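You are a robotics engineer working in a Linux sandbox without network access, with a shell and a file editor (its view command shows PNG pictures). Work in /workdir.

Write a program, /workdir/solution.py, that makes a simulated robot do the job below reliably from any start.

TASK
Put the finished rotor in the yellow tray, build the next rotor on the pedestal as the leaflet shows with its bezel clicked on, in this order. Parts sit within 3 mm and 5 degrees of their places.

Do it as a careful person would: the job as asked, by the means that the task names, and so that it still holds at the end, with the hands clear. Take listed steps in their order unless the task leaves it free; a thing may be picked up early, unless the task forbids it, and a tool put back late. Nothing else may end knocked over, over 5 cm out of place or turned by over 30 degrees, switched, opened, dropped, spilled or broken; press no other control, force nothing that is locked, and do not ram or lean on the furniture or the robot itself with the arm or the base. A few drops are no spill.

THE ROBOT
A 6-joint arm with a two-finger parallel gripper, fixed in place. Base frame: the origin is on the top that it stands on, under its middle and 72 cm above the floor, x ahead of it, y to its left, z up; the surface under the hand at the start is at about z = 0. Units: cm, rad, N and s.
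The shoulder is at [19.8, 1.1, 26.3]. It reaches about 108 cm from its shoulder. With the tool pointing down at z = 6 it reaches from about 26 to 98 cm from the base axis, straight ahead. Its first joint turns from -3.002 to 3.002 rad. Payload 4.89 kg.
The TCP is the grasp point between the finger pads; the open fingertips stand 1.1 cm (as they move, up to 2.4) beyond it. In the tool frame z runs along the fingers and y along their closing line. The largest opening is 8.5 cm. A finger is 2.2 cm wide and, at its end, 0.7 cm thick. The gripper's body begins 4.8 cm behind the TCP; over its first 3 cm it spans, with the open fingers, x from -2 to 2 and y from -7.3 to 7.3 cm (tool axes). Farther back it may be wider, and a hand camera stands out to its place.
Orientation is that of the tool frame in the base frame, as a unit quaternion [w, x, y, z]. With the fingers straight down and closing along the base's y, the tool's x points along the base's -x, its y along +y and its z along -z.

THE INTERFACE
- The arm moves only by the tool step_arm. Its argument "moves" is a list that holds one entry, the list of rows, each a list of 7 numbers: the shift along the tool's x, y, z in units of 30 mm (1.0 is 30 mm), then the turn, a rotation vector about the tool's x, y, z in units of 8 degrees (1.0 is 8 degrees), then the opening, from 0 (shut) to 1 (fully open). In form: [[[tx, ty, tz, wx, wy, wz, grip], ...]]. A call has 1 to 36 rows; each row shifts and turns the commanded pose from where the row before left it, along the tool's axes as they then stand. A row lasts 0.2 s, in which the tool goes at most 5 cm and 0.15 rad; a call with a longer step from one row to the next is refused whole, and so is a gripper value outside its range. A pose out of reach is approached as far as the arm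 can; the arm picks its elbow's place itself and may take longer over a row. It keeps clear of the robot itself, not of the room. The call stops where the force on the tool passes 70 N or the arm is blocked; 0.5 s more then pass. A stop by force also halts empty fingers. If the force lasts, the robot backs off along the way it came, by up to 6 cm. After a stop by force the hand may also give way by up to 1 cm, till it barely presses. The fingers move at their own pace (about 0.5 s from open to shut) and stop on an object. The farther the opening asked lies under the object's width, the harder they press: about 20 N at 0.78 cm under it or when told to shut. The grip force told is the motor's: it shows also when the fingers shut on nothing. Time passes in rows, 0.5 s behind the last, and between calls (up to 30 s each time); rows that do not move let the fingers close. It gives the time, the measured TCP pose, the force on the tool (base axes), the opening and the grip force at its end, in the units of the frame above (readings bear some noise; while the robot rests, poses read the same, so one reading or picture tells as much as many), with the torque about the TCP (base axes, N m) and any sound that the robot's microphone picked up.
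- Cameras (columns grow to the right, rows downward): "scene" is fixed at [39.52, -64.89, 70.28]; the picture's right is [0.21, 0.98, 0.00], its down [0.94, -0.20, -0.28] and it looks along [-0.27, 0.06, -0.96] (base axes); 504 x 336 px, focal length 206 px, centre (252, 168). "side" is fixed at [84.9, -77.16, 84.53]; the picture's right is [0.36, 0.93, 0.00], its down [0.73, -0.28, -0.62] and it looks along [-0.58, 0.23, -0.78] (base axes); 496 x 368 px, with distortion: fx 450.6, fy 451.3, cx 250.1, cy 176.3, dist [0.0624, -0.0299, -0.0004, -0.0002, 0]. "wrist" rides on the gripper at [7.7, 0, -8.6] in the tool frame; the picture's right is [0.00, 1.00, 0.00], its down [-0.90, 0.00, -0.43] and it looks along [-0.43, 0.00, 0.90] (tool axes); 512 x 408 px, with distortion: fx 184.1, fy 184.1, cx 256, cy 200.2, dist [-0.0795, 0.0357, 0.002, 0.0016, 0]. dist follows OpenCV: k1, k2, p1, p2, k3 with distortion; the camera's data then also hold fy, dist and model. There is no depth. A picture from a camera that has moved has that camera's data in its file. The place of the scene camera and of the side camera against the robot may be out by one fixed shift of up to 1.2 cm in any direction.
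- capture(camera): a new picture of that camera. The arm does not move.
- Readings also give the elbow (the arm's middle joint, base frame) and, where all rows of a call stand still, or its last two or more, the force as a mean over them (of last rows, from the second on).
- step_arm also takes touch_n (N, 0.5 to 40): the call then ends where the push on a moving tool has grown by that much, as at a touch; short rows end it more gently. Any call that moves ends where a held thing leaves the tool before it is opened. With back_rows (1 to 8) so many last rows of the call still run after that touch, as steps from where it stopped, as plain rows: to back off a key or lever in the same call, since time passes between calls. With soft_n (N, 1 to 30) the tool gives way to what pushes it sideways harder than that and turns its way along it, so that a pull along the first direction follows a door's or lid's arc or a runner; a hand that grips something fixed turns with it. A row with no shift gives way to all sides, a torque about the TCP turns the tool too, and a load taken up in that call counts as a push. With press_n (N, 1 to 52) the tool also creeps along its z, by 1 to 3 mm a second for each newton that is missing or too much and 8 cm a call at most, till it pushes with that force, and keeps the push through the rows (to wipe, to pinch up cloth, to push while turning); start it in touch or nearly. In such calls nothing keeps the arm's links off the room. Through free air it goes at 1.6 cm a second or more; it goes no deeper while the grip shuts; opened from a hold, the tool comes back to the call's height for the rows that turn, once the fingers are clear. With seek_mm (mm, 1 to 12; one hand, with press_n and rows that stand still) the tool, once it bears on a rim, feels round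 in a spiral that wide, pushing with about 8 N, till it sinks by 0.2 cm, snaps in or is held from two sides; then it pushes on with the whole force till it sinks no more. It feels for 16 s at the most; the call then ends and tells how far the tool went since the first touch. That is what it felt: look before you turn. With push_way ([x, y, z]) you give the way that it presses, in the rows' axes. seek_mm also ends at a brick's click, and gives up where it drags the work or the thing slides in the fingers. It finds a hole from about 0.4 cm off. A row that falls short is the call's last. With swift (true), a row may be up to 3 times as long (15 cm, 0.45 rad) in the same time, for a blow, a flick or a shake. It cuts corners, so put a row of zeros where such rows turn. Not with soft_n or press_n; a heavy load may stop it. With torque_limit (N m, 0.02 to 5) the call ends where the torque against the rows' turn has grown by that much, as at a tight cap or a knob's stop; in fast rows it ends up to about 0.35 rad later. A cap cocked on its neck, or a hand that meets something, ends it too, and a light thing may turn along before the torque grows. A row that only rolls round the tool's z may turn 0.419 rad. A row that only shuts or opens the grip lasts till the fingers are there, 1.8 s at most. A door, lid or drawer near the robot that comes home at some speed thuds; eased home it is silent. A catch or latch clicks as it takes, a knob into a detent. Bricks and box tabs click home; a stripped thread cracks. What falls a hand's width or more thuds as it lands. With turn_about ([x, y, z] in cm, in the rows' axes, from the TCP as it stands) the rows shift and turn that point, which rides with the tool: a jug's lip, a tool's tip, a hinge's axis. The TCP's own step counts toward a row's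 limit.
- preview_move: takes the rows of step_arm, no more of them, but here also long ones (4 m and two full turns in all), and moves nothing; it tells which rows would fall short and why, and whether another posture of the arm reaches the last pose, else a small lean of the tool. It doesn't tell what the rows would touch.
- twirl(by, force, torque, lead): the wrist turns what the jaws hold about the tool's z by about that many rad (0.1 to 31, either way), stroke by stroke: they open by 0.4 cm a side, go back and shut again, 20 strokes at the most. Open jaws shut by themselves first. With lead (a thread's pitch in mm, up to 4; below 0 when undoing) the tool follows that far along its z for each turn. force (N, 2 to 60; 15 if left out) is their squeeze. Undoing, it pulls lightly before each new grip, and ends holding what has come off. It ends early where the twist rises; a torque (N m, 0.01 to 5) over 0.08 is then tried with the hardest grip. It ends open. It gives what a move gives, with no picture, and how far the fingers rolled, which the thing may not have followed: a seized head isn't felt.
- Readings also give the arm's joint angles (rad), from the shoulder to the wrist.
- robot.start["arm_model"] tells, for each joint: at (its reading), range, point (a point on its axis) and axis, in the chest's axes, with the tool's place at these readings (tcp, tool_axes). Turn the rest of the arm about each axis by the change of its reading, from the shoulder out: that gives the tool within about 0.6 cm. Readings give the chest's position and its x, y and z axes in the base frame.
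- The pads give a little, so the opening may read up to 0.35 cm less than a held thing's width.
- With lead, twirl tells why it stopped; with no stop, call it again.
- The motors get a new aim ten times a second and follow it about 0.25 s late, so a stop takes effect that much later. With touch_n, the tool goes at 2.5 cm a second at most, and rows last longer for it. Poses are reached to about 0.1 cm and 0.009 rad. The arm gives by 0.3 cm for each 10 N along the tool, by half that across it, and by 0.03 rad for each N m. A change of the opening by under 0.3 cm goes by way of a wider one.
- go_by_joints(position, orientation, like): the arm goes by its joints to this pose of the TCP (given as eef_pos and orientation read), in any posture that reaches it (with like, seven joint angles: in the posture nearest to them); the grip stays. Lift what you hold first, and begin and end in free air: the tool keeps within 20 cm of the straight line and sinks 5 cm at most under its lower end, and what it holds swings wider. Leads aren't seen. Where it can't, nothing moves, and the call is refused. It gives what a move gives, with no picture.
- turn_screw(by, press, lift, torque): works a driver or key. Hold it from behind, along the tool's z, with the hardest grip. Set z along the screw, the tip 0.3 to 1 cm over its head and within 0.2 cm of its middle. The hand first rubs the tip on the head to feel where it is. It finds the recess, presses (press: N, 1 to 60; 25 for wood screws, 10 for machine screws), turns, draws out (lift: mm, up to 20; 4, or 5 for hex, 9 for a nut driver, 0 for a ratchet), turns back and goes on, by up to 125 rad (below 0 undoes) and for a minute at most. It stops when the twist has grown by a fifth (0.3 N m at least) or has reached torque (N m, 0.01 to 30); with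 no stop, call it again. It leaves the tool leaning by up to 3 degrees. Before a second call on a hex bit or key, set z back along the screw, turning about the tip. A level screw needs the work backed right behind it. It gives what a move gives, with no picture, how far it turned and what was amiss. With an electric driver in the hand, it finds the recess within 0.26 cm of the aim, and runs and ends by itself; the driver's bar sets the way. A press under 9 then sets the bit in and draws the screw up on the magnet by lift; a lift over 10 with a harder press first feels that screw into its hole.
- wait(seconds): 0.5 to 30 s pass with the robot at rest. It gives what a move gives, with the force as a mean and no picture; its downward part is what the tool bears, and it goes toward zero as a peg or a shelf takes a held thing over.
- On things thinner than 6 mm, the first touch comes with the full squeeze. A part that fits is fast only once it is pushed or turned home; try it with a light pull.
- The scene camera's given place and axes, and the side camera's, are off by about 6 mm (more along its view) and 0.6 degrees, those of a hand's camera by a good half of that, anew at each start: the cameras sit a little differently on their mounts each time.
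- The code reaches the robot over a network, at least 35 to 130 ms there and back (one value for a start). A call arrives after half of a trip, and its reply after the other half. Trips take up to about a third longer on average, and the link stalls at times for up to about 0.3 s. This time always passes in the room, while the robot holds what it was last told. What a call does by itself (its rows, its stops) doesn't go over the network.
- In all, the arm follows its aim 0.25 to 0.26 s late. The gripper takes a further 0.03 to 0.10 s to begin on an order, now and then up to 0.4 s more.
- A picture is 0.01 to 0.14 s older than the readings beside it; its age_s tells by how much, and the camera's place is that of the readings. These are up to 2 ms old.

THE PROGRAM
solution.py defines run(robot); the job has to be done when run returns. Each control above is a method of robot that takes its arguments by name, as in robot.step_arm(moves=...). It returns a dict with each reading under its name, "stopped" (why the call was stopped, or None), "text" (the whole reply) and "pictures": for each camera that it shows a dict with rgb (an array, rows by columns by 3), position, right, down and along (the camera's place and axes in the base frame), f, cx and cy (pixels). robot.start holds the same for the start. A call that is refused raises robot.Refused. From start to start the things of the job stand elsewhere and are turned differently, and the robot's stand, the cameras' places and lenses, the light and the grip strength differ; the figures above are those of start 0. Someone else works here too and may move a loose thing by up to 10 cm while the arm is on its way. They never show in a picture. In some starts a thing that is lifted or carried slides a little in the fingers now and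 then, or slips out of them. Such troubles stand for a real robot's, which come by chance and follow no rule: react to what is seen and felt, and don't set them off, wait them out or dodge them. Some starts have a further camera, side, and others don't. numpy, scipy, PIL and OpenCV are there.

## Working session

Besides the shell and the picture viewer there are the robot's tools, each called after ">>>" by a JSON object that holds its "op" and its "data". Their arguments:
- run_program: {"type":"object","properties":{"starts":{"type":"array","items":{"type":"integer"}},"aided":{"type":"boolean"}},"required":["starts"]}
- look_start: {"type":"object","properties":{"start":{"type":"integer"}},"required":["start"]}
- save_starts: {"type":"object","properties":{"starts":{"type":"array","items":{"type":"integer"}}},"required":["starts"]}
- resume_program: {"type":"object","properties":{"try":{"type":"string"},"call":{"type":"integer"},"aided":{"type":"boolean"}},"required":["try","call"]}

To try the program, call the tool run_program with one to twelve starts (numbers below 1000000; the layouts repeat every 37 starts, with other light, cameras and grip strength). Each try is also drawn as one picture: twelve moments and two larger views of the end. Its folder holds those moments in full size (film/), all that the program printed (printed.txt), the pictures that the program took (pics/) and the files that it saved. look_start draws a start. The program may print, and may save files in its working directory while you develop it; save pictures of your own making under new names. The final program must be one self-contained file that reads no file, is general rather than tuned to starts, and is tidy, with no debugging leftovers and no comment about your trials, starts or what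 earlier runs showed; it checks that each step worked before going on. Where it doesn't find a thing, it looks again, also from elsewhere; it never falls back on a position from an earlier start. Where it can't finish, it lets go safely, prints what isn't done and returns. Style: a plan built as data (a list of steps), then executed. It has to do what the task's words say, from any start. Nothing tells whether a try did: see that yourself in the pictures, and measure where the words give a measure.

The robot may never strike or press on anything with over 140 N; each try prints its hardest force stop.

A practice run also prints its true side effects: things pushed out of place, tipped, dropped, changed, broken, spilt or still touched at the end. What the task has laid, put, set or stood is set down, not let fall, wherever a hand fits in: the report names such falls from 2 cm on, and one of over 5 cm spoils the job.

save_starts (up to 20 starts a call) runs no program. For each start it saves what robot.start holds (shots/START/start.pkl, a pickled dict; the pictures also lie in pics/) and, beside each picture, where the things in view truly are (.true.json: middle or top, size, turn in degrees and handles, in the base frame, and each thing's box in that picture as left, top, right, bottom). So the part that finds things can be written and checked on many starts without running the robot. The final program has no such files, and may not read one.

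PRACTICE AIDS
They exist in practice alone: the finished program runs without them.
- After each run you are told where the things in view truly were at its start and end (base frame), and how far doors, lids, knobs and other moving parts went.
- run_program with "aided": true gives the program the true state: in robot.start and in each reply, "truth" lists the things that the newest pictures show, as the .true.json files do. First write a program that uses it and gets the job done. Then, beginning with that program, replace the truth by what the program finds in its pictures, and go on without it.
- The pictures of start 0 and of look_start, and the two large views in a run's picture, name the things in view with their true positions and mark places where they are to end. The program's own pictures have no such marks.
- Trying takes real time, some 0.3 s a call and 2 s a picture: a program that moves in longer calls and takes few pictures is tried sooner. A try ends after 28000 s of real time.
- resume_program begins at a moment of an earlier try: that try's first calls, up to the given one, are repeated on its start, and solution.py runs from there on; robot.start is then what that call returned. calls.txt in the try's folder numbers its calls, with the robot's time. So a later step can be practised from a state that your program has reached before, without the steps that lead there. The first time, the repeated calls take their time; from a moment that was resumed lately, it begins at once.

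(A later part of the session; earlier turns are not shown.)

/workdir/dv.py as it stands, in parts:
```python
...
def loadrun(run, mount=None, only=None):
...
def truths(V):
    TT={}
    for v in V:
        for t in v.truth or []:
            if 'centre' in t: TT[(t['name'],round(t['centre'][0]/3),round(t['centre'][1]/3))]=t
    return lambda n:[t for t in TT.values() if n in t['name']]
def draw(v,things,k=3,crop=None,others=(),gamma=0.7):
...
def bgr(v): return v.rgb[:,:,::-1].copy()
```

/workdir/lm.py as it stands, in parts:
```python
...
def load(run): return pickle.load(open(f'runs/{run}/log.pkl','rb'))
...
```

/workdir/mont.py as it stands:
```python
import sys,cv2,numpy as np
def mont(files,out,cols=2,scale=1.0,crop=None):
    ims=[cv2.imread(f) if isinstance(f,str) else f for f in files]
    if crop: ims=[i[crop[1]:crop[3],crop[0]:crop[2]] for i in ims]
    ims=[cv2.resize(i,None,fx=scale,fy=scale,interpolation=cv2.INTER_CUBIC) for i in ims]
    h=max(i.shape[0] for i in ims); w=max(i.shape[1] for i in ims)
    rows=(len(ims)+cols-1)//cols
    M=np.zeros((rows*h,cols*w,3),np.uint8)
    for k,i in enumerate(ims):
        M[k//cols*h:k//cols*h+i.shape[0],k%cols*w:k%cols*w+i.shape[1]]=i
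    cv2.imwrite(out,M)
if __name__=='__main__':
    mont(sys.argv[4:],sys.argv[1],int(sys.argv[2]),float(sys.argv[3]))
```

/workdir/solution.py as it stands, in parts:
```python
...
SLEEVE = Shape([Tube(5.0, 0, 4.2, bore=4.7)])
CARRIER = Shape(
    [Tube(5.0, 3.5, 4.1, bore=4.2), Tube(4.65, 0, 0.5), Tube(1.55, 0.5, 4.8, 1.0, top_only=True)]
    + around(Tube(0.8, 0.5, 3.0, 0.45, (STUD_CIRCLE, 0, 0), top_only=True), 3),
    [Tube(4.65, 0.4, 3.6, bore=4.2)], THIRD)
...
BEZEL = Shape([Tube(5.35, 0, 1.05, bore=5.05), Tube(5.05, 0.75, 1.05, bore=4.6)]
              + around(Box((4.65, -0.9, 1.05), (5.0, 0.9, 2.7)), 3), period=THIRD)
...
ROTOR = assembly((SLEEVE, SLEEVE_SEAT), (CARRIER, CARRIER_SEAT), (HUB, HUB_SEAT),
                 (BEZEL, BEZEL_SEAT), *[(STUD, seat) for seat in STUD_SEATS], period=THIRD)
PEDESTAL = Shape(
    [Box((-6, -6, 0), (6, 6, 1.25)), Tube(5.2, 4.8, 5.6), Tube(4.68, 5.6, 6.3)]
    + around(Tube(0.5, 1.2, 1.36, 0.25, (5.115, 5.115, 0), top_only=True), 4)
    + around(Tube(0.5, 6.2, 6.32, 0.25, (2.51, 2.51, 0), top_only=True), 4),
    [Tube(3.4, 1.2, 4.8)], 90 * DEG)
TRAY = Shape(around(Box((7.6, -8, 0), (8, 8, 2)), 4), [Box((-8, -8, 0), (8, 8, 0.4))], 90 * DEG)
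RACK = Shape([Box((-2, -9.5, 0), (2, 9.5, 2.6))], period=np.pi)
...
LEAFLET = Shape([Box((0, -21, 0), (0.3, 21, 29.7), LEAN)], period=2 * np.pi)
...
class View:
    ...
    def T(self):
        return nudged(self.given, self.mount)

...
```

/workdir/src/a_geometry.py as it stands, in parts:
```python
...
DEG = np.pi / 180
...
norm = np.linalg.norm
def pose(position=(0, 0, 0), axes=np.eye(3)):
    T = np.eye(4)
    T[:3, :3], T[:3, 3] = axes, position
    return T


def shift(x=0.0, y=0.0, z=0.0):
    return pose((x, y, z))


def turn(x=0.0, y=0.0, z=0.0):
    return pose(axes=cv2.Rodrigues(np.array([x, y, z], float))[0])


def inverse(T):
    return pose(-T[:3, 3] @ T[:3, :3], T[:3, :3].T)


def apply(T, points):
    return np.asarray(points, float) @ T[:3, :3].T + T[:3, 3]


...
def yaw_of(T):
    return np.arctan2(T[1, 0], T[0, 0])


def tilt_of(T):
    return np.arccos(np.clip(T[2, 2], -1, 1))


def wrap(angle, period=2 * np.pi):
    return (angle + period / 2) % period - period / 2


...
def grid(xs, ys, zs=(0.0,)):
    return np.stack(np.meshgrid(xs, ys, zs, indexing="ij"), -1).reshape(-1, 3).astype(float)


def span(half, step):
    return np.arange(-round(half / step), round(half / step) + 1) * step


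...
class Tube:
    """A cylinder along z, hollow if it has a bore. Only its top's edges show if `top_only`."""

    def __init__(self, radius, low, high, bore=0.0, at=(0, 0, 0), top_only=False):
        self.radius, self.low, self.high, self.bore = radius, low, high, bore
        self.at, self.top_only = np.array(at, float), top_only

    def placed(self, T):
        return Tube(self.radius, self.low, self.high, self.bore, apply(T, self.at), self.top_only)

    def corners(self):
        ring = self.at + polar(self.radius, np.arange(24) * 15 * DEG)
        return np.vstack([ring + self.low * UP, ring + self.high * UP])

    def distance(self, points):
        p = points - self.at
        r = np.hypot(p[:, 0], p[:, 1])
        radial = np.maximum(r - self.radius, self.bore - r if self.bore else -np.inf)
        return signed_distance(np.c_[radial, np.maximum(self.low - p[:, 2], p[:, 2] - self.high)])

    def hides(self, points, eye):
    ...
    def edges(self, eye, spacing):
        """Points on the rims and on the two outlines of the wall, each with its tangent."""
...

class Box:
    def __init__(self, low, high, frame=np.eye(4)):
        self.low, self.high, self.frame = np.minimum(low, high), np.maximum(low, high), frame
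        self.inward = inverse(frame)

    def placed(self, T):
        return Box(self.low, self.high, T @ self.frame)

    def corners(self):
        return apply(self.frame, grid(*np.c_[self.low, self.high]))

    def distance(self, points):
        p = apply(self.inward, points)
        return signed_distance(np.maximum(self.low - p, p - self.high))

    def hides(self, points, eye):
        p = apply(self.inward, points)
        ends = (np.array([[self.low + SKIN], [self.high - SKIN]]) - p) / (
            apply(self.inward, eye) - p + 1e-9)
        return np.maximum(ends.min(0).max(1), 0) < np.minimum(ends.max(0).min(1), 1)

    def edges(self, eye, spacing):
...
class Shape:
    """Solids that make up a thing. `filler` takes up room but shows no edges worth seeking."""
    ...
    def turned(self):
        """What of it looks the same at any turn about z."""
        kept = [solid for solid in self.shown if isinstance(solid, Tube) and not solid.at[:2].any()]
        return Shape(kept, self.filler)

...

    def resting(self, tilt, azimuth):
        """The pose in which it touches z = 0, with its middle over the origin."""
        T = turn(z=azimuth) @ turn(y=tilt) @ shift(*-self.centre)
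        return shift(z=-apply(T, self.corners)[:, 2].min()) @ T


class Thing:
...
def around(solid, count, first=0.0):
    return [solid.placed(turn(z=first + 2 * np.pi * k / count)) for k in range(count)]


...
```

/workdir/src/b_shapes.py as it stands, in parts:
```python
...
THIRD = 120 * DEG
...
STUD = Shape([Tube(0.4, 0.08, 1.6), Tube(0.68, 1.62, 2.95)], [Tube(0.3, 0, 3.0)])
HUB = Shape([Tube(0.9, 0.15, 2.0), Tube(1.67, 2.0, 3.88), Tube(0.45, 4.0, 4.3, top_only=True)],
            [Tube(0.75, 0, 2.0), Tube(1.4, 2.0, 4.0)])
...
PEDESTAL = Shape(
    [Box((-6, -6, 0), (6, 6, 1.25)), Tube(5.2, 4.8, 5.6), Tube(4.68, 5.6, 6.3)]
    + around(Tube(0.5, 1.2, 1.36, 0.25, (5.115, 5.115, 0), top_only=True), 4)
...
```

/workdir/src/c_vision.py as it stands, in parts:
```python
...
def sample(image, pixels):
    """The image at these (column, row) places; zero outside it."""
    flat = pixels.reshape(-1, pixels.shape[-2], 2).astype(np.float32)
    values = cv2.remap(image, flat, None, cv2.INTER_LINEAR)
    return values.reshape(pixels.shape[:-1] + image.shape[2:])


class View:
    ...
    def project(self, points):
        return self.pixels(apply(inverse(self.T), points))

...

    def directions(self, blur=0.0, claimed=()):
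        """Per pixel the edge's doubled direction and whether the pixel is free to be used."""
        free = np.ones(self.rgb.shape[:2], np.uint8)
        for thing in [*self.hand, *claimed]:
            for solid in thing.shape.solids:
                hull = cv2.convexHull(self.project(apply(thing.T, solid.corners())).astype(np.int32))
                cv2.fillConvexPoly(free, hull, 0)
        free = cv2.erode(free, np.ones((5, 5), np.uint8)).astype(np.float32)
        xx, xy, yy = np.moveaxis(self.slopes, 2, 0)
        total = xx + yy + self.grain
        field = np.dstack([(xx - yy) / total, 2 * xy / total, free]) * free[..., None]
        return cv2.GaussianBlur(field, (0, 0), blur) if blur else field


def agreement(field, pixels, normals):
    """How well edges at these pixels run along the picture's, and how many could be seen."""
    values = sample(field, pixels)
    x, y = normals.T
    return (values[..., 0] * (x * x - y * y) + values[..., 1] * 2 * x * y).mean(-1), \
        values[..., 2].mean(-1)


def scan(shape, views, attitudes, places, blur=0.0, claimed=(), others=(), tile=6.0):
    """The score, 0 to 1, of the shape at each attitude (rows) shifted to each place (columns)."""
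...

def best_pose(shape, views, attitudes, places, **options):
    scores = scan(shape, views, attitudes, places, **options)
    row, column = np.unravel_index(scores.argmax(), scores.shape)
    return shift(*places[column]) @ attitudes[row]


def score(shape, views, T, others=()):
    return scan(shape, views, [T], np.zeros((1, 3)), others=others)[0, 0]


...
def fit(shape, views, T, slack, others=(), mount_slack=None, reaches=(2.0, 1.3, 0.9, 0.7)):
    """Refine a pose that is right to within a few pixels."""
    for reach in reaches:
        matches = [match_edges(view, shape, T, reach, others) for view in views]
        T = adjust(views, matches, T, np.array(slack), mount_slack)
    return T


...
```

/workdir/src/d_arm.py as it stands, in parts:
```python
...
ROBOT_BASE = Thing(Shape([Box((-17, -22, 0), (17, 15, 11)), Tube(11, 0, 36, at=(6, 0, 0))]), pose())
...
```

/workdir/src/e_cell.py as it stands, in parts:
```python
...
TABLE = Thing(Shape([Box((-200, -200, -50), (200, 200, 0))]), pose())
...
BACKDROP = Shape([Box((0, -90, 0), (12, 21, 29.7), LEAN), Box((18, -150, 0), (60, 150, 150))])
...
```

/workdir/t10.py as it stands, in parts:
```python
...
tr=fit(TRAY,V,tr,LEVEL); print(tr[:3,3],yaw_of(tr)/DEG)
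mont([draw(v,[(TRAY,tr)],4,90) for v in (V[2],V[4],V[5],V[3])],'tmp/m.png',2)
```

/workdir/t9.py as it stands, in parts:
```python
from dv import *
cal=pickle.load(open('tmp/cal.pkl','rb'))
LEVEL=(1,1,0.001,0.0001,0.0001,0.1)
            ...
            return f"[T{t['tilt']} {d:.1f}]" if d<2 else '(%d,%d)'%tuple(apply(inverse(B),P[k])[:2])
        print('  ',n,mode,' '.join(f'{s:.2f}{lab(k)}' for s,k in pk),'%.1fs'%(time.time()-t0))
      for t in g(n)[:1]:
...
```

```bash
cd /workdir; cat > t11.py <<'E'
from dv import *
cal=pickle.load(open('tmp/cal.pkl','rb'))
LEVEL=(1,1,0.001,0.0001,0.0001,0.1)
def peaks(S,P,n,apart):
    S=S.copy(); out=[]
    for _ in range(n):
        k=S.argmax(); out.append((S[k],k)); S[norm((P-P[k])[:,:2],axis=1)<apart]=-1
    return out
def freemask(v,claimed):
    free=np.ones(v.rgb.shape[:2],np.uint8)
    for thing in [*v.hand,*claimed]:
        plain=thing.shape in (PEDESTAL,TRAY,RACK)
        for solid in thing.shape.solids:
            if plain and isinstance(solid,Box):
                P=apply(thing.T,solid.edges(None,0.3)[:,:3]); P=P[~thing.hides(P,v.T[:3,3])]
                for u in v.project(P).round().astype(int): cv2.circle(free,tuple(u),1,0,-1)
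            else: cv2.fillConvexPoly(free,cv2.convexHull(v.project(apply(thing.T,solid.corners())).round().astype(np.int32)),0)
    return cv2.erode(free,np.ones((5,5),np.uint8)).astype(np.float32)
def oddness(V,P,known):
    tot=np.zeros((2,len(P)))
    for v in V:
        free=freemask(v,known); xx,xy,yy=np.moveaxis(v.slopes,2,0); w=free/(xx+yy+v.grain)
        xx,xy,yy,share=np.moveaxis(cv2.GaussianBlur(np.dstack([xx*w,xy*w,yy*w,free]),(0,0),4),2,0)
        low=(xx+yy)-np.hypot(xx-yy,2*xy)
        low=low-np.median(low[share>0.99])*share
        val=sample(np.dstack([low,share]),v.project(P)[None])[0] if len(P)<32000 else None
        wt=np.minimum(1,30/norm(P-v.T[:3,3],axis=1))**2
        tot+=wt*val.T
    return tot[0]/(tot[1]+0.6)
ims=[]
for run,(m,B) in list(cal.items()):
    V=loadrun(run,m.copy(),lambda e:e['tag'] in('survey',)); g=truths(V)
    lf=min(g('leaflet'),key=lambda t:norm(t['centre'][:2]-apply(B,(31,2,0))[:2])); L=shift(*lf['centre'][:2])@turn(z=(lf['yaw']+90)*DEG)@shift(-9.5)
    tr=[t for v in V for t in v.truth if 'tray' in t['name']][0]; tr=shift(*tr.get('top',tr.get('centre'))[:2])@turn(z=tr['yaw']*DEG)
    known=[Thing(PEDESTAL,B),Thing(ROTOR,B),Thing(LEAFLET,L),Thing(RACK,B@shift(14,15)),Thing(TRAY,tr)]
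    for n,sh in (('sleeve',SLEEVE),('carrier',CARRIER),('bezel',BEZEL)): t=g(n)[0]; known.append(Thing(sh,shift(*t['centre'][:2])@turn(z=t['yaw']*DEG)))
    xs,ys=span(28,0.5),span(44,0.5)+8; P=apply(B,grid(xs,ys,[1.8])); t0=time.time()
    S=oddness(V,P,known); S[np.min([t.distance(P) for t in [Thing(BACKDROP,L),ROBOT_BASE]],axis=0)<0.3]=0
    def lab(k):
        t=min(g('stud')+g('hub'),key=lambda t:norm(P[k][:2]-t['centre'][:2])); d=norm(P[k][:2]-t['centre'][:2])
        return f"[{t['name'][-3]}{t['tilt']} {d:.1f}]" if d<2.5 else '(%d,%d)'%tuple(apply(inverse(B),P[k])[:2])
    print(run,' '.join(f'{s:.2f}{lab(k)}' for s,k in peaks(S,P,9,2.5)),'%.1f'%(time.time()-t0))
    im=cv2.applyColorMap(np.clip(S.reshape(len(xs),-1)*800,0,255).astype(np.uint8),cv2.COLORMAP_VIRIDIS); im=cv2.resize(im,None,fx=3,fy=3,interpolation=cv2.INTER_NEAREST)
    for t in g('stud')+g('hub'):
        c=apply(inverse(B),t['centre']); cv2.circle(im,(int((c[1]+36)*6+1),int((c[0]+28)*6+1)),14,(0,0,255),1)
    cv2.putText(im,run,(5,20),0,0.6,(0,0,255),1); ims.append(im)
mont(ims,'tmp/m.png',3)
E
python t11.py
```

```text
021_start29 0.50[t0 0.3] 0.45[t0 0.0] 0.44[t0 0.2] 0.31(0,14) 0.28[h0 1.0] 0.23(-13,28) 0.23(3,52) 0.22(13,4) 0.22(0,-9) 0.2
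021_start7 0.52[t0 0.3] 0.48[t116 0.4] 0.41[t0 0.8] 0.31(-12,27) 0.30[h0 1.0] 0.27(0,23) 0.27(12,24) 0.24(-5,9) 0.24(9,51) 0.2
022_start0 0.44[t0 0.1] 0.44[h0 1.5] 0.42[t0 0.3] 0.40[t0 0.6] 0.24[h0 1.3] 0.24(13,4) 0.21(-4,25) 0.21(6,51) 0.20(-11,-12) 0.2
022_start11 0.47[t0 0.4] 0.43[t0 0.2] 0.40(-9,20) 0.35[h0 0.7] 0.31[t31 0.4] 0.28(13,25) 0.27[h0 2.0] 0.23(4,24) 0.22(-6,7) 0.2
022_start12 0.47[t0 0.3] 0.44[t0 0.2] 0.40[h0 1.1] 0.29(-6,27) 0.28(-4,9) 0.28[h0 2.3] 0.27(16,-3) 0.20(4,-3) 0.20(14,4) 0.2
022_start18 0.41[h0 1.3] 0.40[t90 1.9] 0.33[t0 1.7] 0.29[h0 2.0] 0.29[t90 0.7] 0.27[t0 1.0] 0.25[t0 2.5] 0.24(10,2) 0.21[h0 1.6] 0.2
022_start20 0.48[t0 0.2] 0.39[t0 0.1] 0.38[h0 1.9] 0.36[t0 0.8] 0.33(13,24) 0.30[h0 0.9] 0.29[h0 1.9] 0.27(0,13) 0.23(13,4) 0.2
022_start26 0.53[h90 1.2] 0.46[t0 0.2] 0.44[t0 0.4] 0.35[h90 1.8] 0.33[h90 1.7] 0.33[t0 0.2] 0.27(10,1) 0.26[h90 2.5] 0.26(20,-35) 0.2
022_start32 0.55[t0 0.4] 0.51[t0 0.3] 0.46[t0 0.4] 0.41[h0 2.2] 0.33[h0 1.6] 0.29(13,24) 0.29(8,51) 0.29(0,26) 0.25(-13,27) 0.2
022_start34 0.46[t0 0.5] 0.42[h68 1.8] 0.42[t0 1.7] 0.37[h68 1.1] 0.31(4,-3) 0.29(-8,29) 0.28[t0 0.9] 0.25(7,18) 0.25(-4,10) 0.2
022_start4 0.47[t0 0.2] 0.44[t0 0.3] 0.44[t0 0.2] 0.35(25,29) 0.32[h0 1.1] 0.30(-8,22) 0.25[h0 1.8] 0.23(13,25) 0.21(13,5) 0.2
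022_start8 0.48[t0 0.4] 0.42[t0 0.3] 0.38[t0 0.9] 0.37[h69 1.5] 0.34[h69 1.4] 0.31(12,24) 0.31(-11,26) 0.30[t0 1.7] 0.26[h69 2.1] 0.2
```

View /workdir/tmp/m.png

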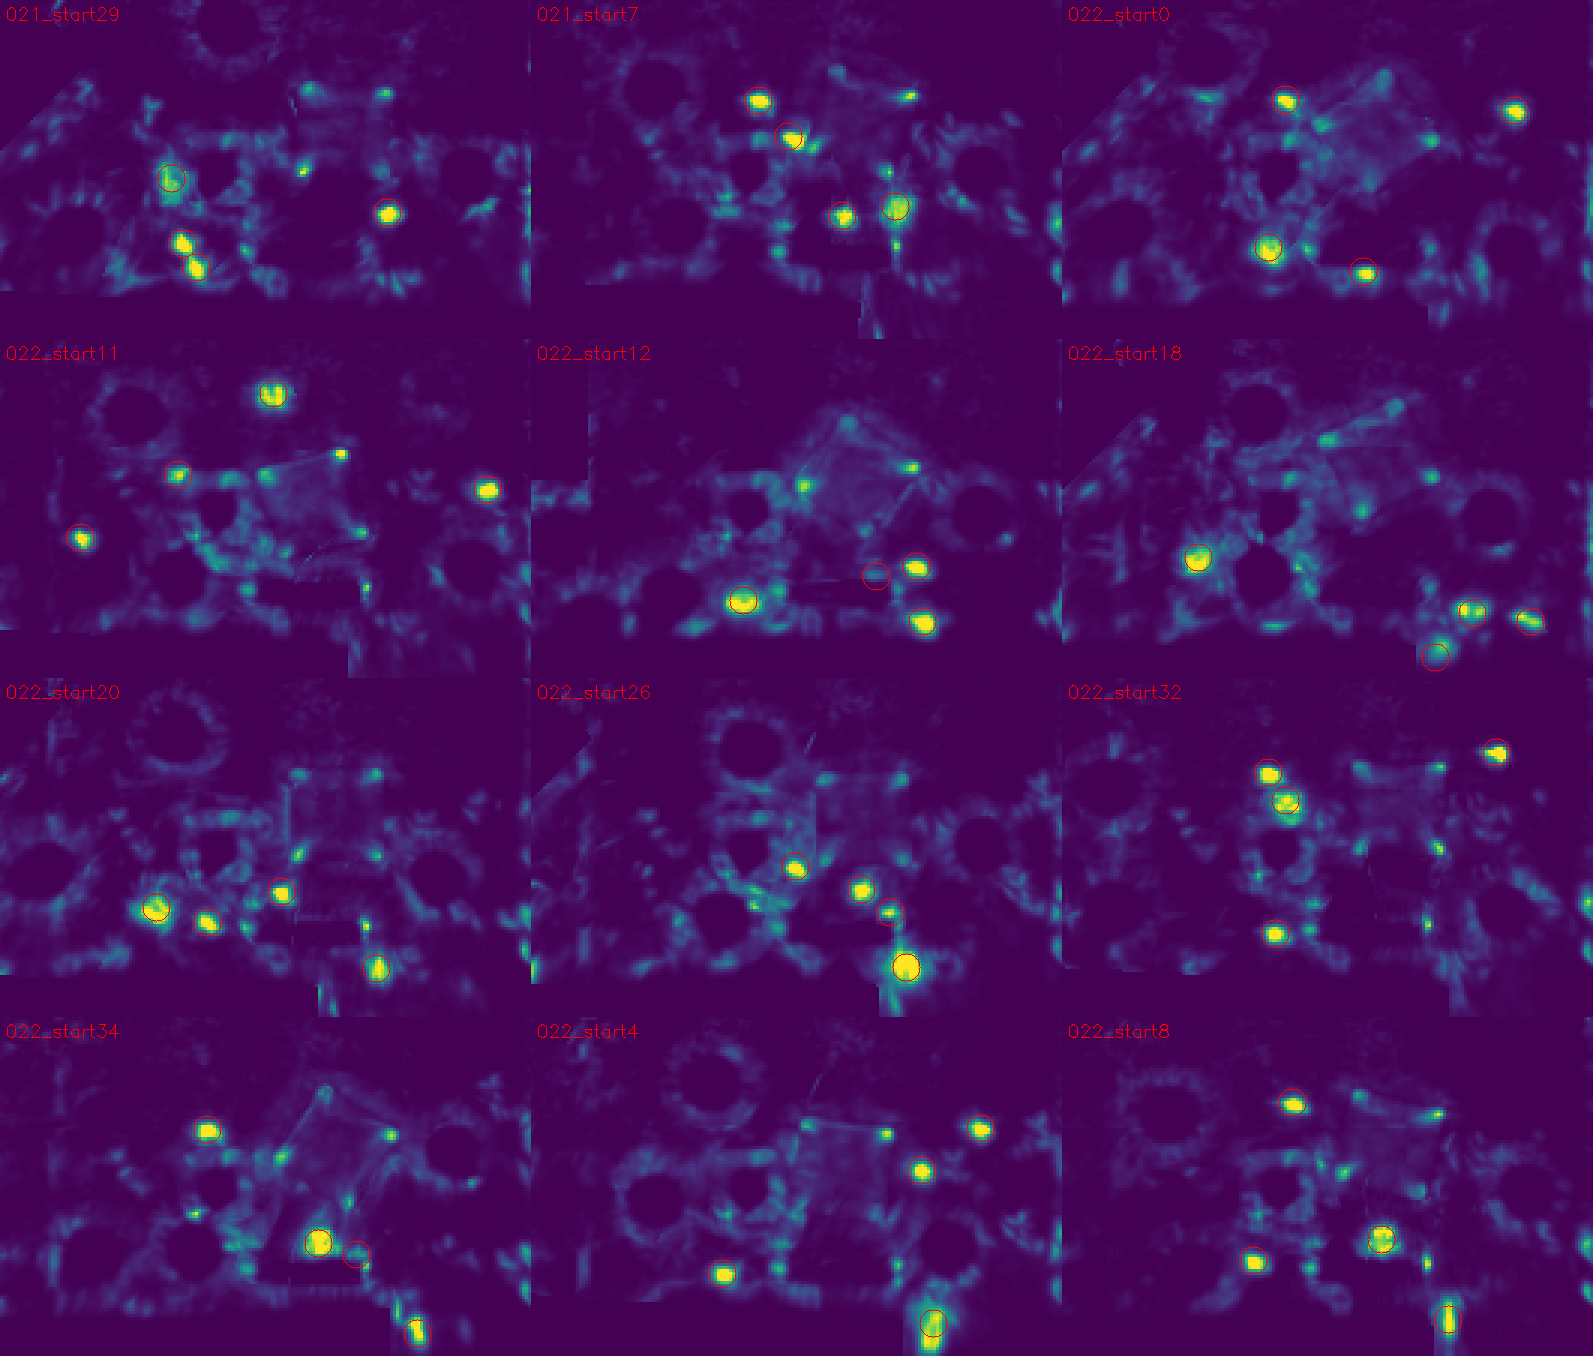

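```bash
cd /workdir; python - <<'E'
s=open('src/a_geometry.py').read()
s=s.replace('''class Box:
    def __init__(self, low, high, frame=np.eye(4)):
        self.low, self.high, self.frame = np.minimum(low, high), np.maximum(low, high), frame
        self.inward = inverse(frame)

    def placed(self, T):
        return Box(self.low, self.high, T @ self.frame)
''','''class Box:
    """A block; its faces show no detail if it is `plain`."""

    def __init__(self, low, high, frame=np.eye(4), plain=False):
        self.low, self.high, self.frame = np.minimum(low, high), np.maximum(low, high), frame
        self.inward, self.plain = inverse(frame), plain

    def placed(self, T):
        return Box(self.low, self.high, T @ self.frame, self.plain)
''').replace('''top's edges show if `top_only`."""

''','''top's edges show if `top_only`."""
    plain = False

''').replace('''    def resting(self, tilt, azimuth):
        """The pose in which it touches z = 0, with its middle over the origin."""
        T = turn(z=azimuth) @ turn(y=tilt) @ shift(*-self.centre)
        return shift(z=-apply(T, self.corners)[:, 2].min()) @ T
''','''    def tipped(self, step):
        """Ways in which it may lie on z = 0 with its middle over the origin, `step` apart."""
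        found = []
        for tilt in np.arange(step, np.pi + 0.01, step):
            T = turn(y=tilt) @ shift(*-self.centre)
            T = shift(z=-apply(T, self.corners)[:, 2].min()) @ T
            count = max(1, round(2 * np.pi * np.sin(tilt) / step))
            found += [turn(z=2 * np.pi * k / count) @ T for k in range(count)]
        return found
''')
open('src/a_geometry.py','w').write(s)
s=open('src/b_shapes.py').read()
s=s.replace("[Box((-6, -6, 0), (6, 6, 1.25)),","[Box((-6, -6, 0), (6, 6, 1.25), plain=True),")
a=s.index('TRAY = '); b=s.index('LEAN =')
s=s[:a]+'''TRAY = Shape(around(Box((7.55, -7.6, 0), (7.95, 7.6, 2)), 4),
             [Box((-6.9, -6.9, 0), (6.9, 6.9, 0.4), plain=True)]
             + around(Tube(1.0, 0, 0.5, at=(6.7, 6.7, 0)), 4), 90 * DEG)
RACK = Shape(
    [Box((-2, -8.9, 0), (2, 8.9, 2.5), plain=True), Box((-2, -10.4, 0), (2, 10.4, 0.3), plain=True)]
    + [Tube(radius, 2, 2.5, at=(0, y, 0), top_only=True)
       for radius, y in ((1.05, -6.85), (0.5, -2.25), (0.5, 2.3), (0.5, 6.9))],
    around(Tube(0.7, 0, 0.4, at=(0, 9.6, 0)), 2), 2 * np.pi)
'''+s[b:]
open('src/b_shapes.py','w').write(s)
s=open('src/c_vision.py').read()
a=s.index('    def directions('); b=s.index('def agreement(')
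s=s[:a]+'''    def free(self, claimed):
        """Per pixel, whether it shows neither the hand nor a detail of the claimed things."""
        free = np.ones(self.rgb.shape[:2], np.uint8)
        for thing in [*self.hand, *claimed]:
            for solid in thing.shape.solids:
                points = apply(thing.T, solid.edges(None, 0.2)[:, :3] if solid.plain
                               else solid.corners())
                pixels = self.project(points).round().astype(np.int32)
                if solid.plain:
                    for pixel in pixels[~thing.hides(points, self.T[:3, 3])]:
                        cv2.circle(free, tuple(pixel), 1, 0, -1)
                else:
                    cv2.fillConvexPoly(free, cv2.convexHull(pixels), 0)
        return cv2.erode(free, np.ones((5, 5), np.uint8)).astype(np.float32)

    def directions(self, blur=0.0, claimed=()):
        """Per pixel the edge's doubled direction, whether the pixel is free, and its edginess."""
        xx, xy, yy = np.moveaxis(self.slopes, 2, 0)
        total = xx + yy + self.grain
        field = np.dstack([xx - yy, 2 * xy, total, xx + yy]) * (self.free(claimed) / total)[..., None]
        return cv2.GaussianBlur(field, (0, 0), blur) if blur else field


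'''+s[b:]
s=s.replace('''def best_pose(''','''def oddness(views, places, claimed):
    """How much there is at each place that is neither bare bench, a straight line nor claimed."""
    odd, seen = np.zeros((2, len(places)))
    for view in views:
        field = view.directions(4.0, claimed)
        share, curved = field[..., 2], field[..., 3] - norm(field[..., :2], axis=2)
        field = np.dstack([curved - np.median(curved[share > 0.9]) * share, share])
        values = sample(field, view.project(places)[None])[0]
        values *= np.minimum(1, 30 / norm(places - view.T[:3, 3], axis=1))[:, None] ** 2
        odd, seen = odd + values[:, 0], seen + values[:, 1]
    return odd / (seen + 0.6)


def peaks(values, places, count, apart):
    """The places with the highest values, best first."""
    values, found = values.copy(), []
    for _ in range(count):
        found.append(places[values.argmax()])
        values[norm(places - found[-1], axis=1) < apart] = -np.inf
    return found


def best_pose(''')
s+='''
LEVEL = (1, 1, 0.001, 0.0001, 0.0001, 0.1)  # the slack of a thing that stands at a known height
LOOSE = (1, 1, 1, 0.2, 0.2, 0.1)
NOWHERE = np.zeros((1, 3))


def spun(shape, views, T, slack, others):
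    """Settle the turn about the axis of a thing whose round body has been found."""
    if shape.period:
        spins = [T @ turn(z=angle) for angle in np.arange(0, shape.period, 4 * DEG)]
        T = best_pose(shape, views, spins, NOWHERE, blur=0.7, others=others)
    return fit(shape, views, T, slack, others, reaches=(1.3, 0.9, 0.7))


def recognise(shape, views, near, radius, others):
    """The best score and pose of the shape within this radius of a place, standing or tipped."""
    body, step, found = shape.turned(), 0.15 + 0.05 * shape.size, []

    def options(attitudes, heights, step, count):
        places = near * (1, 1, 0) + grid(span(radius, step), span(radius, step), heights)
        scores = scan(body, views, attitudes, places, 4 * step, others=others, tile=2 * radius + 2)
        for row in np.argsort(-scores.max(1))[:count]:
            yield shift(*places[scores[row].argmax()]) @ attitudes[row]

    def judge(T, slack, bonus=0.0):
        T = spun(shape, views, fit(body, views, T, slack, others), slack, others)
        inside = min(other.distance(apply(T, shape.corners)).min() for other in others)
        found.append((score(shape, views, T, others) + bonus + min(0, inside + 0.3), T))

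    for T in options([pose()], [0], step, 1):
        judge(T, LEVEL, 0.05)
    if found[0][0] < 0.5:
        for T in options([pose()] + shape.tipped(22.5 * DEG), (0, 0.6, 1.25, 2.5), 1.4 * step, 5):
            judge(T, LOOSE)
    return max(found, key=lambda option: option[0])
'''
s=s.replace("others=others)[0, 0]","others=others)[0, 0]").replace("[T], np.zeros((1, 3))","[T], NOWHERE")
open('src/c_vision.py','w').write(s)
E
cat >> dv.py <<'E'
def known_things(g,B,V):
    lf=min(g('leaflet'),key=lambda t:norm(t['centre'][:2]-apply(B,(31,2,0))[:2])); L=shift(*lf['centre'][:2])@turn(z=(lf['yaw']+90)*DEG)@shift(-9.5)
    tr=[t for v in V for t in v.truth if 'tray' in t['name']][0]; tr=shift(*tr.get('top',tr.get('centre'))[:2])@turn(z=tr['yaw']*DEG)
    known=dict(ped=Thing(PEDESTAL,B),rotor=Thing(ROTOR,B),leaf=Thing(LEAFLET,L),rack=Thing(RACK,B@shift(14,15)),tray=Thing(TRAY,tr))
    for n,sh in (('sleeve',SLEEVE),('carrier',CARRIER),('bezel',BEZEL)): t=g(n)[0]; known[n]=Thing(sh,shift(*t['centre'][:2])@turn(z=(t['yaw']+90*(n=='carrier'))*DEG))
    return known
E
cat > t12.py <<'E'
from dv import *
cal=pickle.load(open('tmp/cal.pkl','rb'))
SH=dict(stud=STUD,hub=HUB,bezel=BEZEL,carrier=CARRIER,sleeve=SLEEVE); rng=np.random.default_rng(0); ims=[]
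for run,(m,B) in list(cal.items())[int(sys.argv[1])::2]:
    V=loadrun(run,m.copy(),lambda e:e['tag'] in SH or e['tag']=='survey'); g=truths(V); K=known_things(g,B,V); V=[v for v in V if v.tag!='survey']
    print(run)
    for k in range(0,len(V),3):
        vs=V[k:k+3]; v=vs[-1]; ax=v.T[:3,2]; n=v.tag; t0=time.time()
        t=min(g(n),key=lambda t:norm(np.cross(ax,t['centre']-v.T[:3,3]))); c=np.array(t['centre'])
        oth=[TABLE]+[x for a,x in K.items() if a!=n] if 'TABLE' in globals() else None
        s,T=recognise(SH[n],vs,c+rng.uniform(-1.5,1.5,3),2.5,oth); dt=time.time()-t0
        line=f"  {n} T{t['tilt']} s={s:.2f} tilt {tilt_of(T)/DEG:.0f} err {(apply(T,SH[n].centre)-c).round(2)} {dt:.1f}s"
        if SH[n].period: line+=' yaw %.1f'%(wrap(yaw_of(T)-(t['yaw']+90*(n=='carrier'))*DEG,THIRD)/DEG)
        if t['tilt'] or s<0.42: ims+=[cv2.resize(draw(v,[(SH[n],T)],6,30,oth),(240,240)) for v in vs]
        if n in('stud','hub'):
            o='hub' if n=='stud' else 'stud'; line+=' | as %s %.2f'%(o,recognise(SH[o],vs,c,2.0,oth)[0])
            P=c*(1,1,0)+grid(span(8,0.5),span(8,0.5),[1.8]); P=P[np.min([norm((P-u['centre'])[:,:2],axis=1) for u in g('stud')+g('hub')],axis=0)>5.5]
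            p=peaks(oddness(vs,P,list(K.values())),P,1,3)[0]
            line+=' | false '+' '.join('%.2f'%recognise(SH[o],vs,p,2.0,oth)[0] for o in('stud','hub'))
        print(line)
mont(ims,f'tmp/m{sys.argv[1]}.png',6)
E
export OMP_NUM_THREADS=1; (python t12.py 0 > tmp/a.txt &  python t12.py 1 > tmp/b.txt; wait); cat tmp/a.txt tmp/b.txt
```

```text
021_start29
  bezel T0 s=0.57 tilt 0 err [-0.02 -0.02 -0.05] 1.1s yaw 0.5
  stud T0 s=0.49 tilt 0 err [-0.04  0.03  0.  ] 2.2s | as hub 0.23 | false 0.25 0.20
  stud T0 s=0.40 tilt 0 err [-0.07  0.04  0.  ] 2.2s | as hub 0.15 | false 0.31 0.22
  stud T0 s=0.46 tilt 0 err [0.03 0.06 0.  ] 2.2s | as hub 0.19 | false 0.36 0.19
  hub T0 s=0.59 tilt 0 err [-0.07 -0.06 -0.05] 0.1s | as stud 0.36 | false 0.19 0.24
  carrier T0 s=0.76 tilt 0 err [-0.08  0.    0.01] 0.8s yaw 0.5
  sleeve T0 s=0.67 tilt 0 err [-0.07  0.12  0.  ] 0.3s
022_start0
  bezel T0 s=0.64 tilt 0 err [-0.03 -0.01 -0.05] 1.0s yaw 37.6
  stud T0 s=0.59 tilt 0 err [ 0.03 -0.07  0.  ] 0.1s | as hub 0.16 | false 0.21 0.13
  stud T0 s=0.53 tilt 0 err [ 0.01 -0.06  0.  ] 0.1s | as hub 0.17 | false 0.13 -0.04
  stud T0 s=0.54 tilt 0 err [ 0.   -0.05 -0.  ] 0.1s | as hub 0.20 | false 0.17 0.21
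  hub T0 s=0.72 tilt 0 err [ 0.03 -0.05 -0.05] 0.2s | as stud 0.32 | false 0.37 0.35
  carrier T0 s=0.76 tilt 0 err [ 0.06 -0.09  0.01] 0.8s yaw -0.3
  sleeve T0 s=0.78 tilt 0 err [ 0.06 -0.04  0.  ] 0.3s
022_start12
  bezel T0 s=0.61 tilt 0 err [-0.11  0.02 -0.05] 1.1s yaw -1.6
  stud T0 s=0.51 tilt 0 err [-0.02 -0.02 -0.  ] 0.1s | as hub 0.18 | false 0.21 0.20
  stud T0 s=0.56 tilt 0 err [-0.09 -0.02 -0.  ] 0.1s | as hub 0.13 | false 0.21 0.23
  stud T0 s=0.53 tilt 0 err [-0.04 -0.02 -0.  ] 0.1s | as hub 0.20 | false 0.17 0.04
  hub T0 s=0.70 tilt 0 err [-0.11  0.06 -0.05] 0.2s | as stud 0.35 | false 0.20 0.17
  carrier T0 s=0.74 tilt 0 err [-0.09  0.05  0.01] 0.8s yaw 0.4
  sleeve T0 s=0.78 tilt 0 err [-0.04 -0.    0.  ] 0.2s
022_start20
  bezel T0 s=0.68 tilt 0 err [-0.05  0.03 -0.05] 1.0s yaw -0.5
  stud T0 s=0.58 tilt 0 err [-0.08 -0.02  0.  ] 0.1s | as hub 0.17 | false 0.33 0.15
  stud T0 s=0.54 tilt 0 err [-0.02 -0.03 -0.  ] 0.1s | as hub 0.16 | false 0.36 0.17
  stud T0 s=0.55 tilt 0 err [-0.02 -0.    0.  ] 0.1s | as hub 0.16 | false 0.37 0.34
  hub T0 s=0.73 tilt 0 err [-0.07 -0.04 -0.05] 0.2s | as stud 0.30 | false 0.29 -0.03
  carrier T0 s=0.77 tilt 0 err [-0.04 -0.02  0.01] 0.9s yaw 0.7
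  sleeve T0 s=0.73 tilt 0 err [-0.06  0.02  0.  ] 0.3s
022_start32
  bezel T0 s=0.61 tilt 0 err [ 0.02  0.04 -0.05] 0.9s yaw -0.3
  stud T0 s=0.57 tilt 0 err [0.12 0.04 0.  ] 0.1s | as hub 0.18 | false 0.29 0.16
  stud T0 s=0.53 tilt 0 err [0.07 0.01 0.  ] 0.1s | as hub 0.30 | false 0.22 0.18
  stud T0 s=0.49 tilt 0 err [ 0.07  0.03 -0.  ] 2.2s | as hub 0.17 | false 0.23 0.20
  hub T0 s=0.56 tilt 0 err [ 0.09 -0.01 -0.05] 0.2s | as stud 0.34 | false 0.32 0.22
  carrier T0 s=0.75 tilt 0 err [-0.02  0.02  0.01] 0.8s yaw -0.6
  sleeve T0 s=0.71 tilt 0 err [0.02 0.05 0.  ] 0.2s
022_start4
  bezel T0 s=0.63 tilt 0 err [ 0.03  0.01 -0.05] 1.0s yaw -0.6
  stud T0 s=0.53 tilt 0 err [ 0.04 -0.03  0.  ] 0.1s | as hub 0.18 | false 0.21 0.20
  stud T0 s=0.52 tilt 0 err [-0.01 -0.07  0.  ] 0.1s | as hub 0.18 | false 0.25 0.24
  stud T0 s=0.53 tilt 0 err [ 0.06 -0.    0.  ] 0.1s | as hub 0.17 | false 0.28 0.26
  hub T0 s=0.71 tilt 0 err [ 0.01 -0.1  -0.05] 0.1s | as stud 0.39 | false 0.23 0.21
  carrier T0 s=0.74 tilt 0 err [-0.05 -0.07  0.01] 0.8s yaw -0.3
  sleeve T0 s=0.72 tilt 0 err [-0.04 -0.03  0.  ] 0.2s
021_start7
  bezel T0 s=0.59 tilt 0 err [-0.05  0.06 -0.05] 0.9s yaw 0.5
  stud T0 s=0.52 tilt 0 err [-0.07  0.09  0.  ] 0.1s | as hub 0.17 | false 0.19 0.19
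  stud T0 s=0.51 tilt 0 err [-0.05  0.02  0.  ] 0.1s | as hub 0.17 | false 0.24 0.32
  stud T116 s=0.50 tilt 142 err [3.39 0.59 0.04] 1.8s | as hub 0.26 | false 0.20 0.26
  hub T0 s=0.72 tilt 0 err [-0.    0.05 -0.05] 0.1s | as stud 0.31 | false 0.32 0.22
  carrier T0 s=0.75 tilt 0 err [-0.08  0.06  0.01] 0.8s yaw -0.1
  sleeve T0 s=0.70 tilt 0 err [-0.11 -0.    0.  ] 0.2s
022_start11
  bezel T0 s=0.58 tilt 0 err [ 0.11 -0.49 -0.05] 1.0s yaw 6.4
  stud T0 s=0.58 tilt 0 err [-0.02  0.04  0.  ] 0.1s | as hub 0.20 | false 0.32 0.19
  stud T31 s=0.45 tilt 29 err [-0.07 -0.02  0.03] 2.1s | as hub 0.20 | false 0.33 -0.22
  stud T0 s=0.52 tilt 0 err [-0.07  0.03  0.  ] 0.1s | as hub 0.26 | false 0.24 0.17
  hub T0 s=0.75 tilt 0 err [-0.11 -0.04 -0.05] 0.2s | as stud 0.31 | false 0.19 0.19
  carrier T0 s=0.76 tilt 0 err [-0.04 -0.07  0.01] 0.8s yaw 0.1
  sleeve T0 s=0.74 tilt 0 err [-0.1  -0.05  0.  ] 0.3s
022_start18
  bezel T0 s=0.59 tilt 0 err [ 0.09 -0.   -0.05] 1.1s yaw 0.1
  stud T0 s=0.51 tilt 0 err [ 0.07  0.02 -0.  ] 0.1s | as hub 0.20 | false 0.26 -0.03
  stud T90 s=0.37 tilt 85 err [-0.3   0.03  0.28] 2.1s | as hub 0.23 | false 0.20 0.20
  stud T0 s=0.60 tilt 0 err [ 0.12 -0.01 -0.  ] 0.1s | as hub 0.17 | false 0.25 0.28
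  hub T0 s=0.75 tilt 0 err [ 0.04  0.05 -0.05] 0.2s | as stud 0.34 | false 0.41 0.29
  carrier T0 s=0.72 tilt 0 err [0.11 0.02 0.01] 0.8s yaw 0.2
  sleeve T0 s=0.72 tilt 0 err [0.09 0.1  0.  ] 0.2s
022_start26
  bezel T0 s=0.65 tilt 0 err [-0.06  0.11 -0.05] 1.0s yaw -1.9
  stud T0 s=0.59 tilt 0 err [-0.05  0.09 -0.  ] 0.1s | as hub 0.16 | false 0.33 0.20
  stud T0 s=0.53 tilt 0 err [-0.    0.07 -0.  ] 0.1s | as hub 0.18 | false 0.21 0.19
  stud T0 s=0.48 tilt 0 err [-0.02  0.04  0.  ] 1.8s | as hub 0.20 | false 0.17 0.30
  hub T90 s=0.47 tilt 93 err [ 0.05  0.08 -0.  ] 2.8s | as stud 0.28 | false 0.24 0.16
  carrier T0 s=0.75 tilt 0 err [-0.03  0.06  0.01] 0.8s yaw -0.2
  sleeve T0 s=0.73 tilt 0 err [-0.03  0.05  0.  ] 0.3s
022_start34
  bezel T0 s=0.64 tilt 0 err [-0.02  0.11 -0.05] 0.9s yaw -51.6
  stud T0 s=0.59 tilt 0 err [ 0.    0.08 -0.  ] 0.1s | as hub 0.20 | false 0.33 0.31
  stud T0 s=0.43 tilt 0 err [ 0.05  0.06 -0.  ] 2.0s | as hub 0.18 | false 0.29 0.22
  stud T0 s=0.51 tilt 0 err [ 0.02  0.1  -0.  ] 0.1s | as hub 0.14 | false 0.19 0.17
  hub T68 s=0.46 tilt 70 err [-0.03  0.08  0.16] 2.8s | as stud 0.29 | false 0.23 0.21
  carrier T0 s=0.71 tilt 0 err [0.02 0.11 0.01] 0.8s yaw 0.4
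  sleeve T0 s=0.75 tilt 0 err [0.03 0.11 0.  ] 0.2s
022_start8
  bezel T0 s=0.59 tilt 0 err [ 0.01 -0.   -0.05] 0.9s yaw -1.3
  stud T0 s=0.51 tilt 0 err [ 0.12 -0.03  0.  ] 0.1s | as hub 0.17 | false 0.19 0.16
  stud T0 s=0.47 tilt 0 err [ 0.06 -0.03 -0.  ] 2.3s | as hub 0.18 | false 0.40 0.26
  stud T0 s=0.50 tilt 0 err [ 0.09 -0.08  0.  ] 0.1s | as hub 0.22 | false 0.24 0.20
  hub T69 s=0.48 tilt 66 err [ 0.09 -0.12 -0.1 ] 2.7s | as stud 0.29 | false 0.24 0.13
  carrier T0 s=0.74 tilt 0 err [0.03 0.01 0.01] 0.8s yaw 0.2
  sleeve T0 s=0.57 tilt 0 err [ 0.25 -0.37 -0.  ] 0.2s
```

```bash
cd /workdir; cat > t13.py <<'E'
from dv import *
cal=pickle.load(open('tmp/cal.pkl','rb')); ims=[]
for run,tag,k,h in (('022_start0','bezel',0,75),('022_start34','bezel',0,75),('022_start11','bezel',0,75),('021_start7','stud',6,45),('022_start18','stud',3,30),('022_start11','stud',3,30)):
    m,B=cal[run]; V=loadrun(run,m.copy(),lambda e:e['tag']==tag); g=truths(V); vs=V[k:k+3]; v=vs[-1]
    t=min(g(tag),key=lambda t:norm(np.cross(v.T[:3,2],t['centre']-v.T[:3,3])))
    for v in vs:
        c=v.project(np.array(t['centre'])); im=cv2.getRectSubPix(bgr(v),(2*h,2*h),(float(c[0]),float(c[1]))); ims.append(cv2.resize(im,(300,300),interpolation=cv2.INTER_CUBIC))
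mont(ims,'tmp/m.png',6)
E
python t13.py
```

```text
(no output)
```

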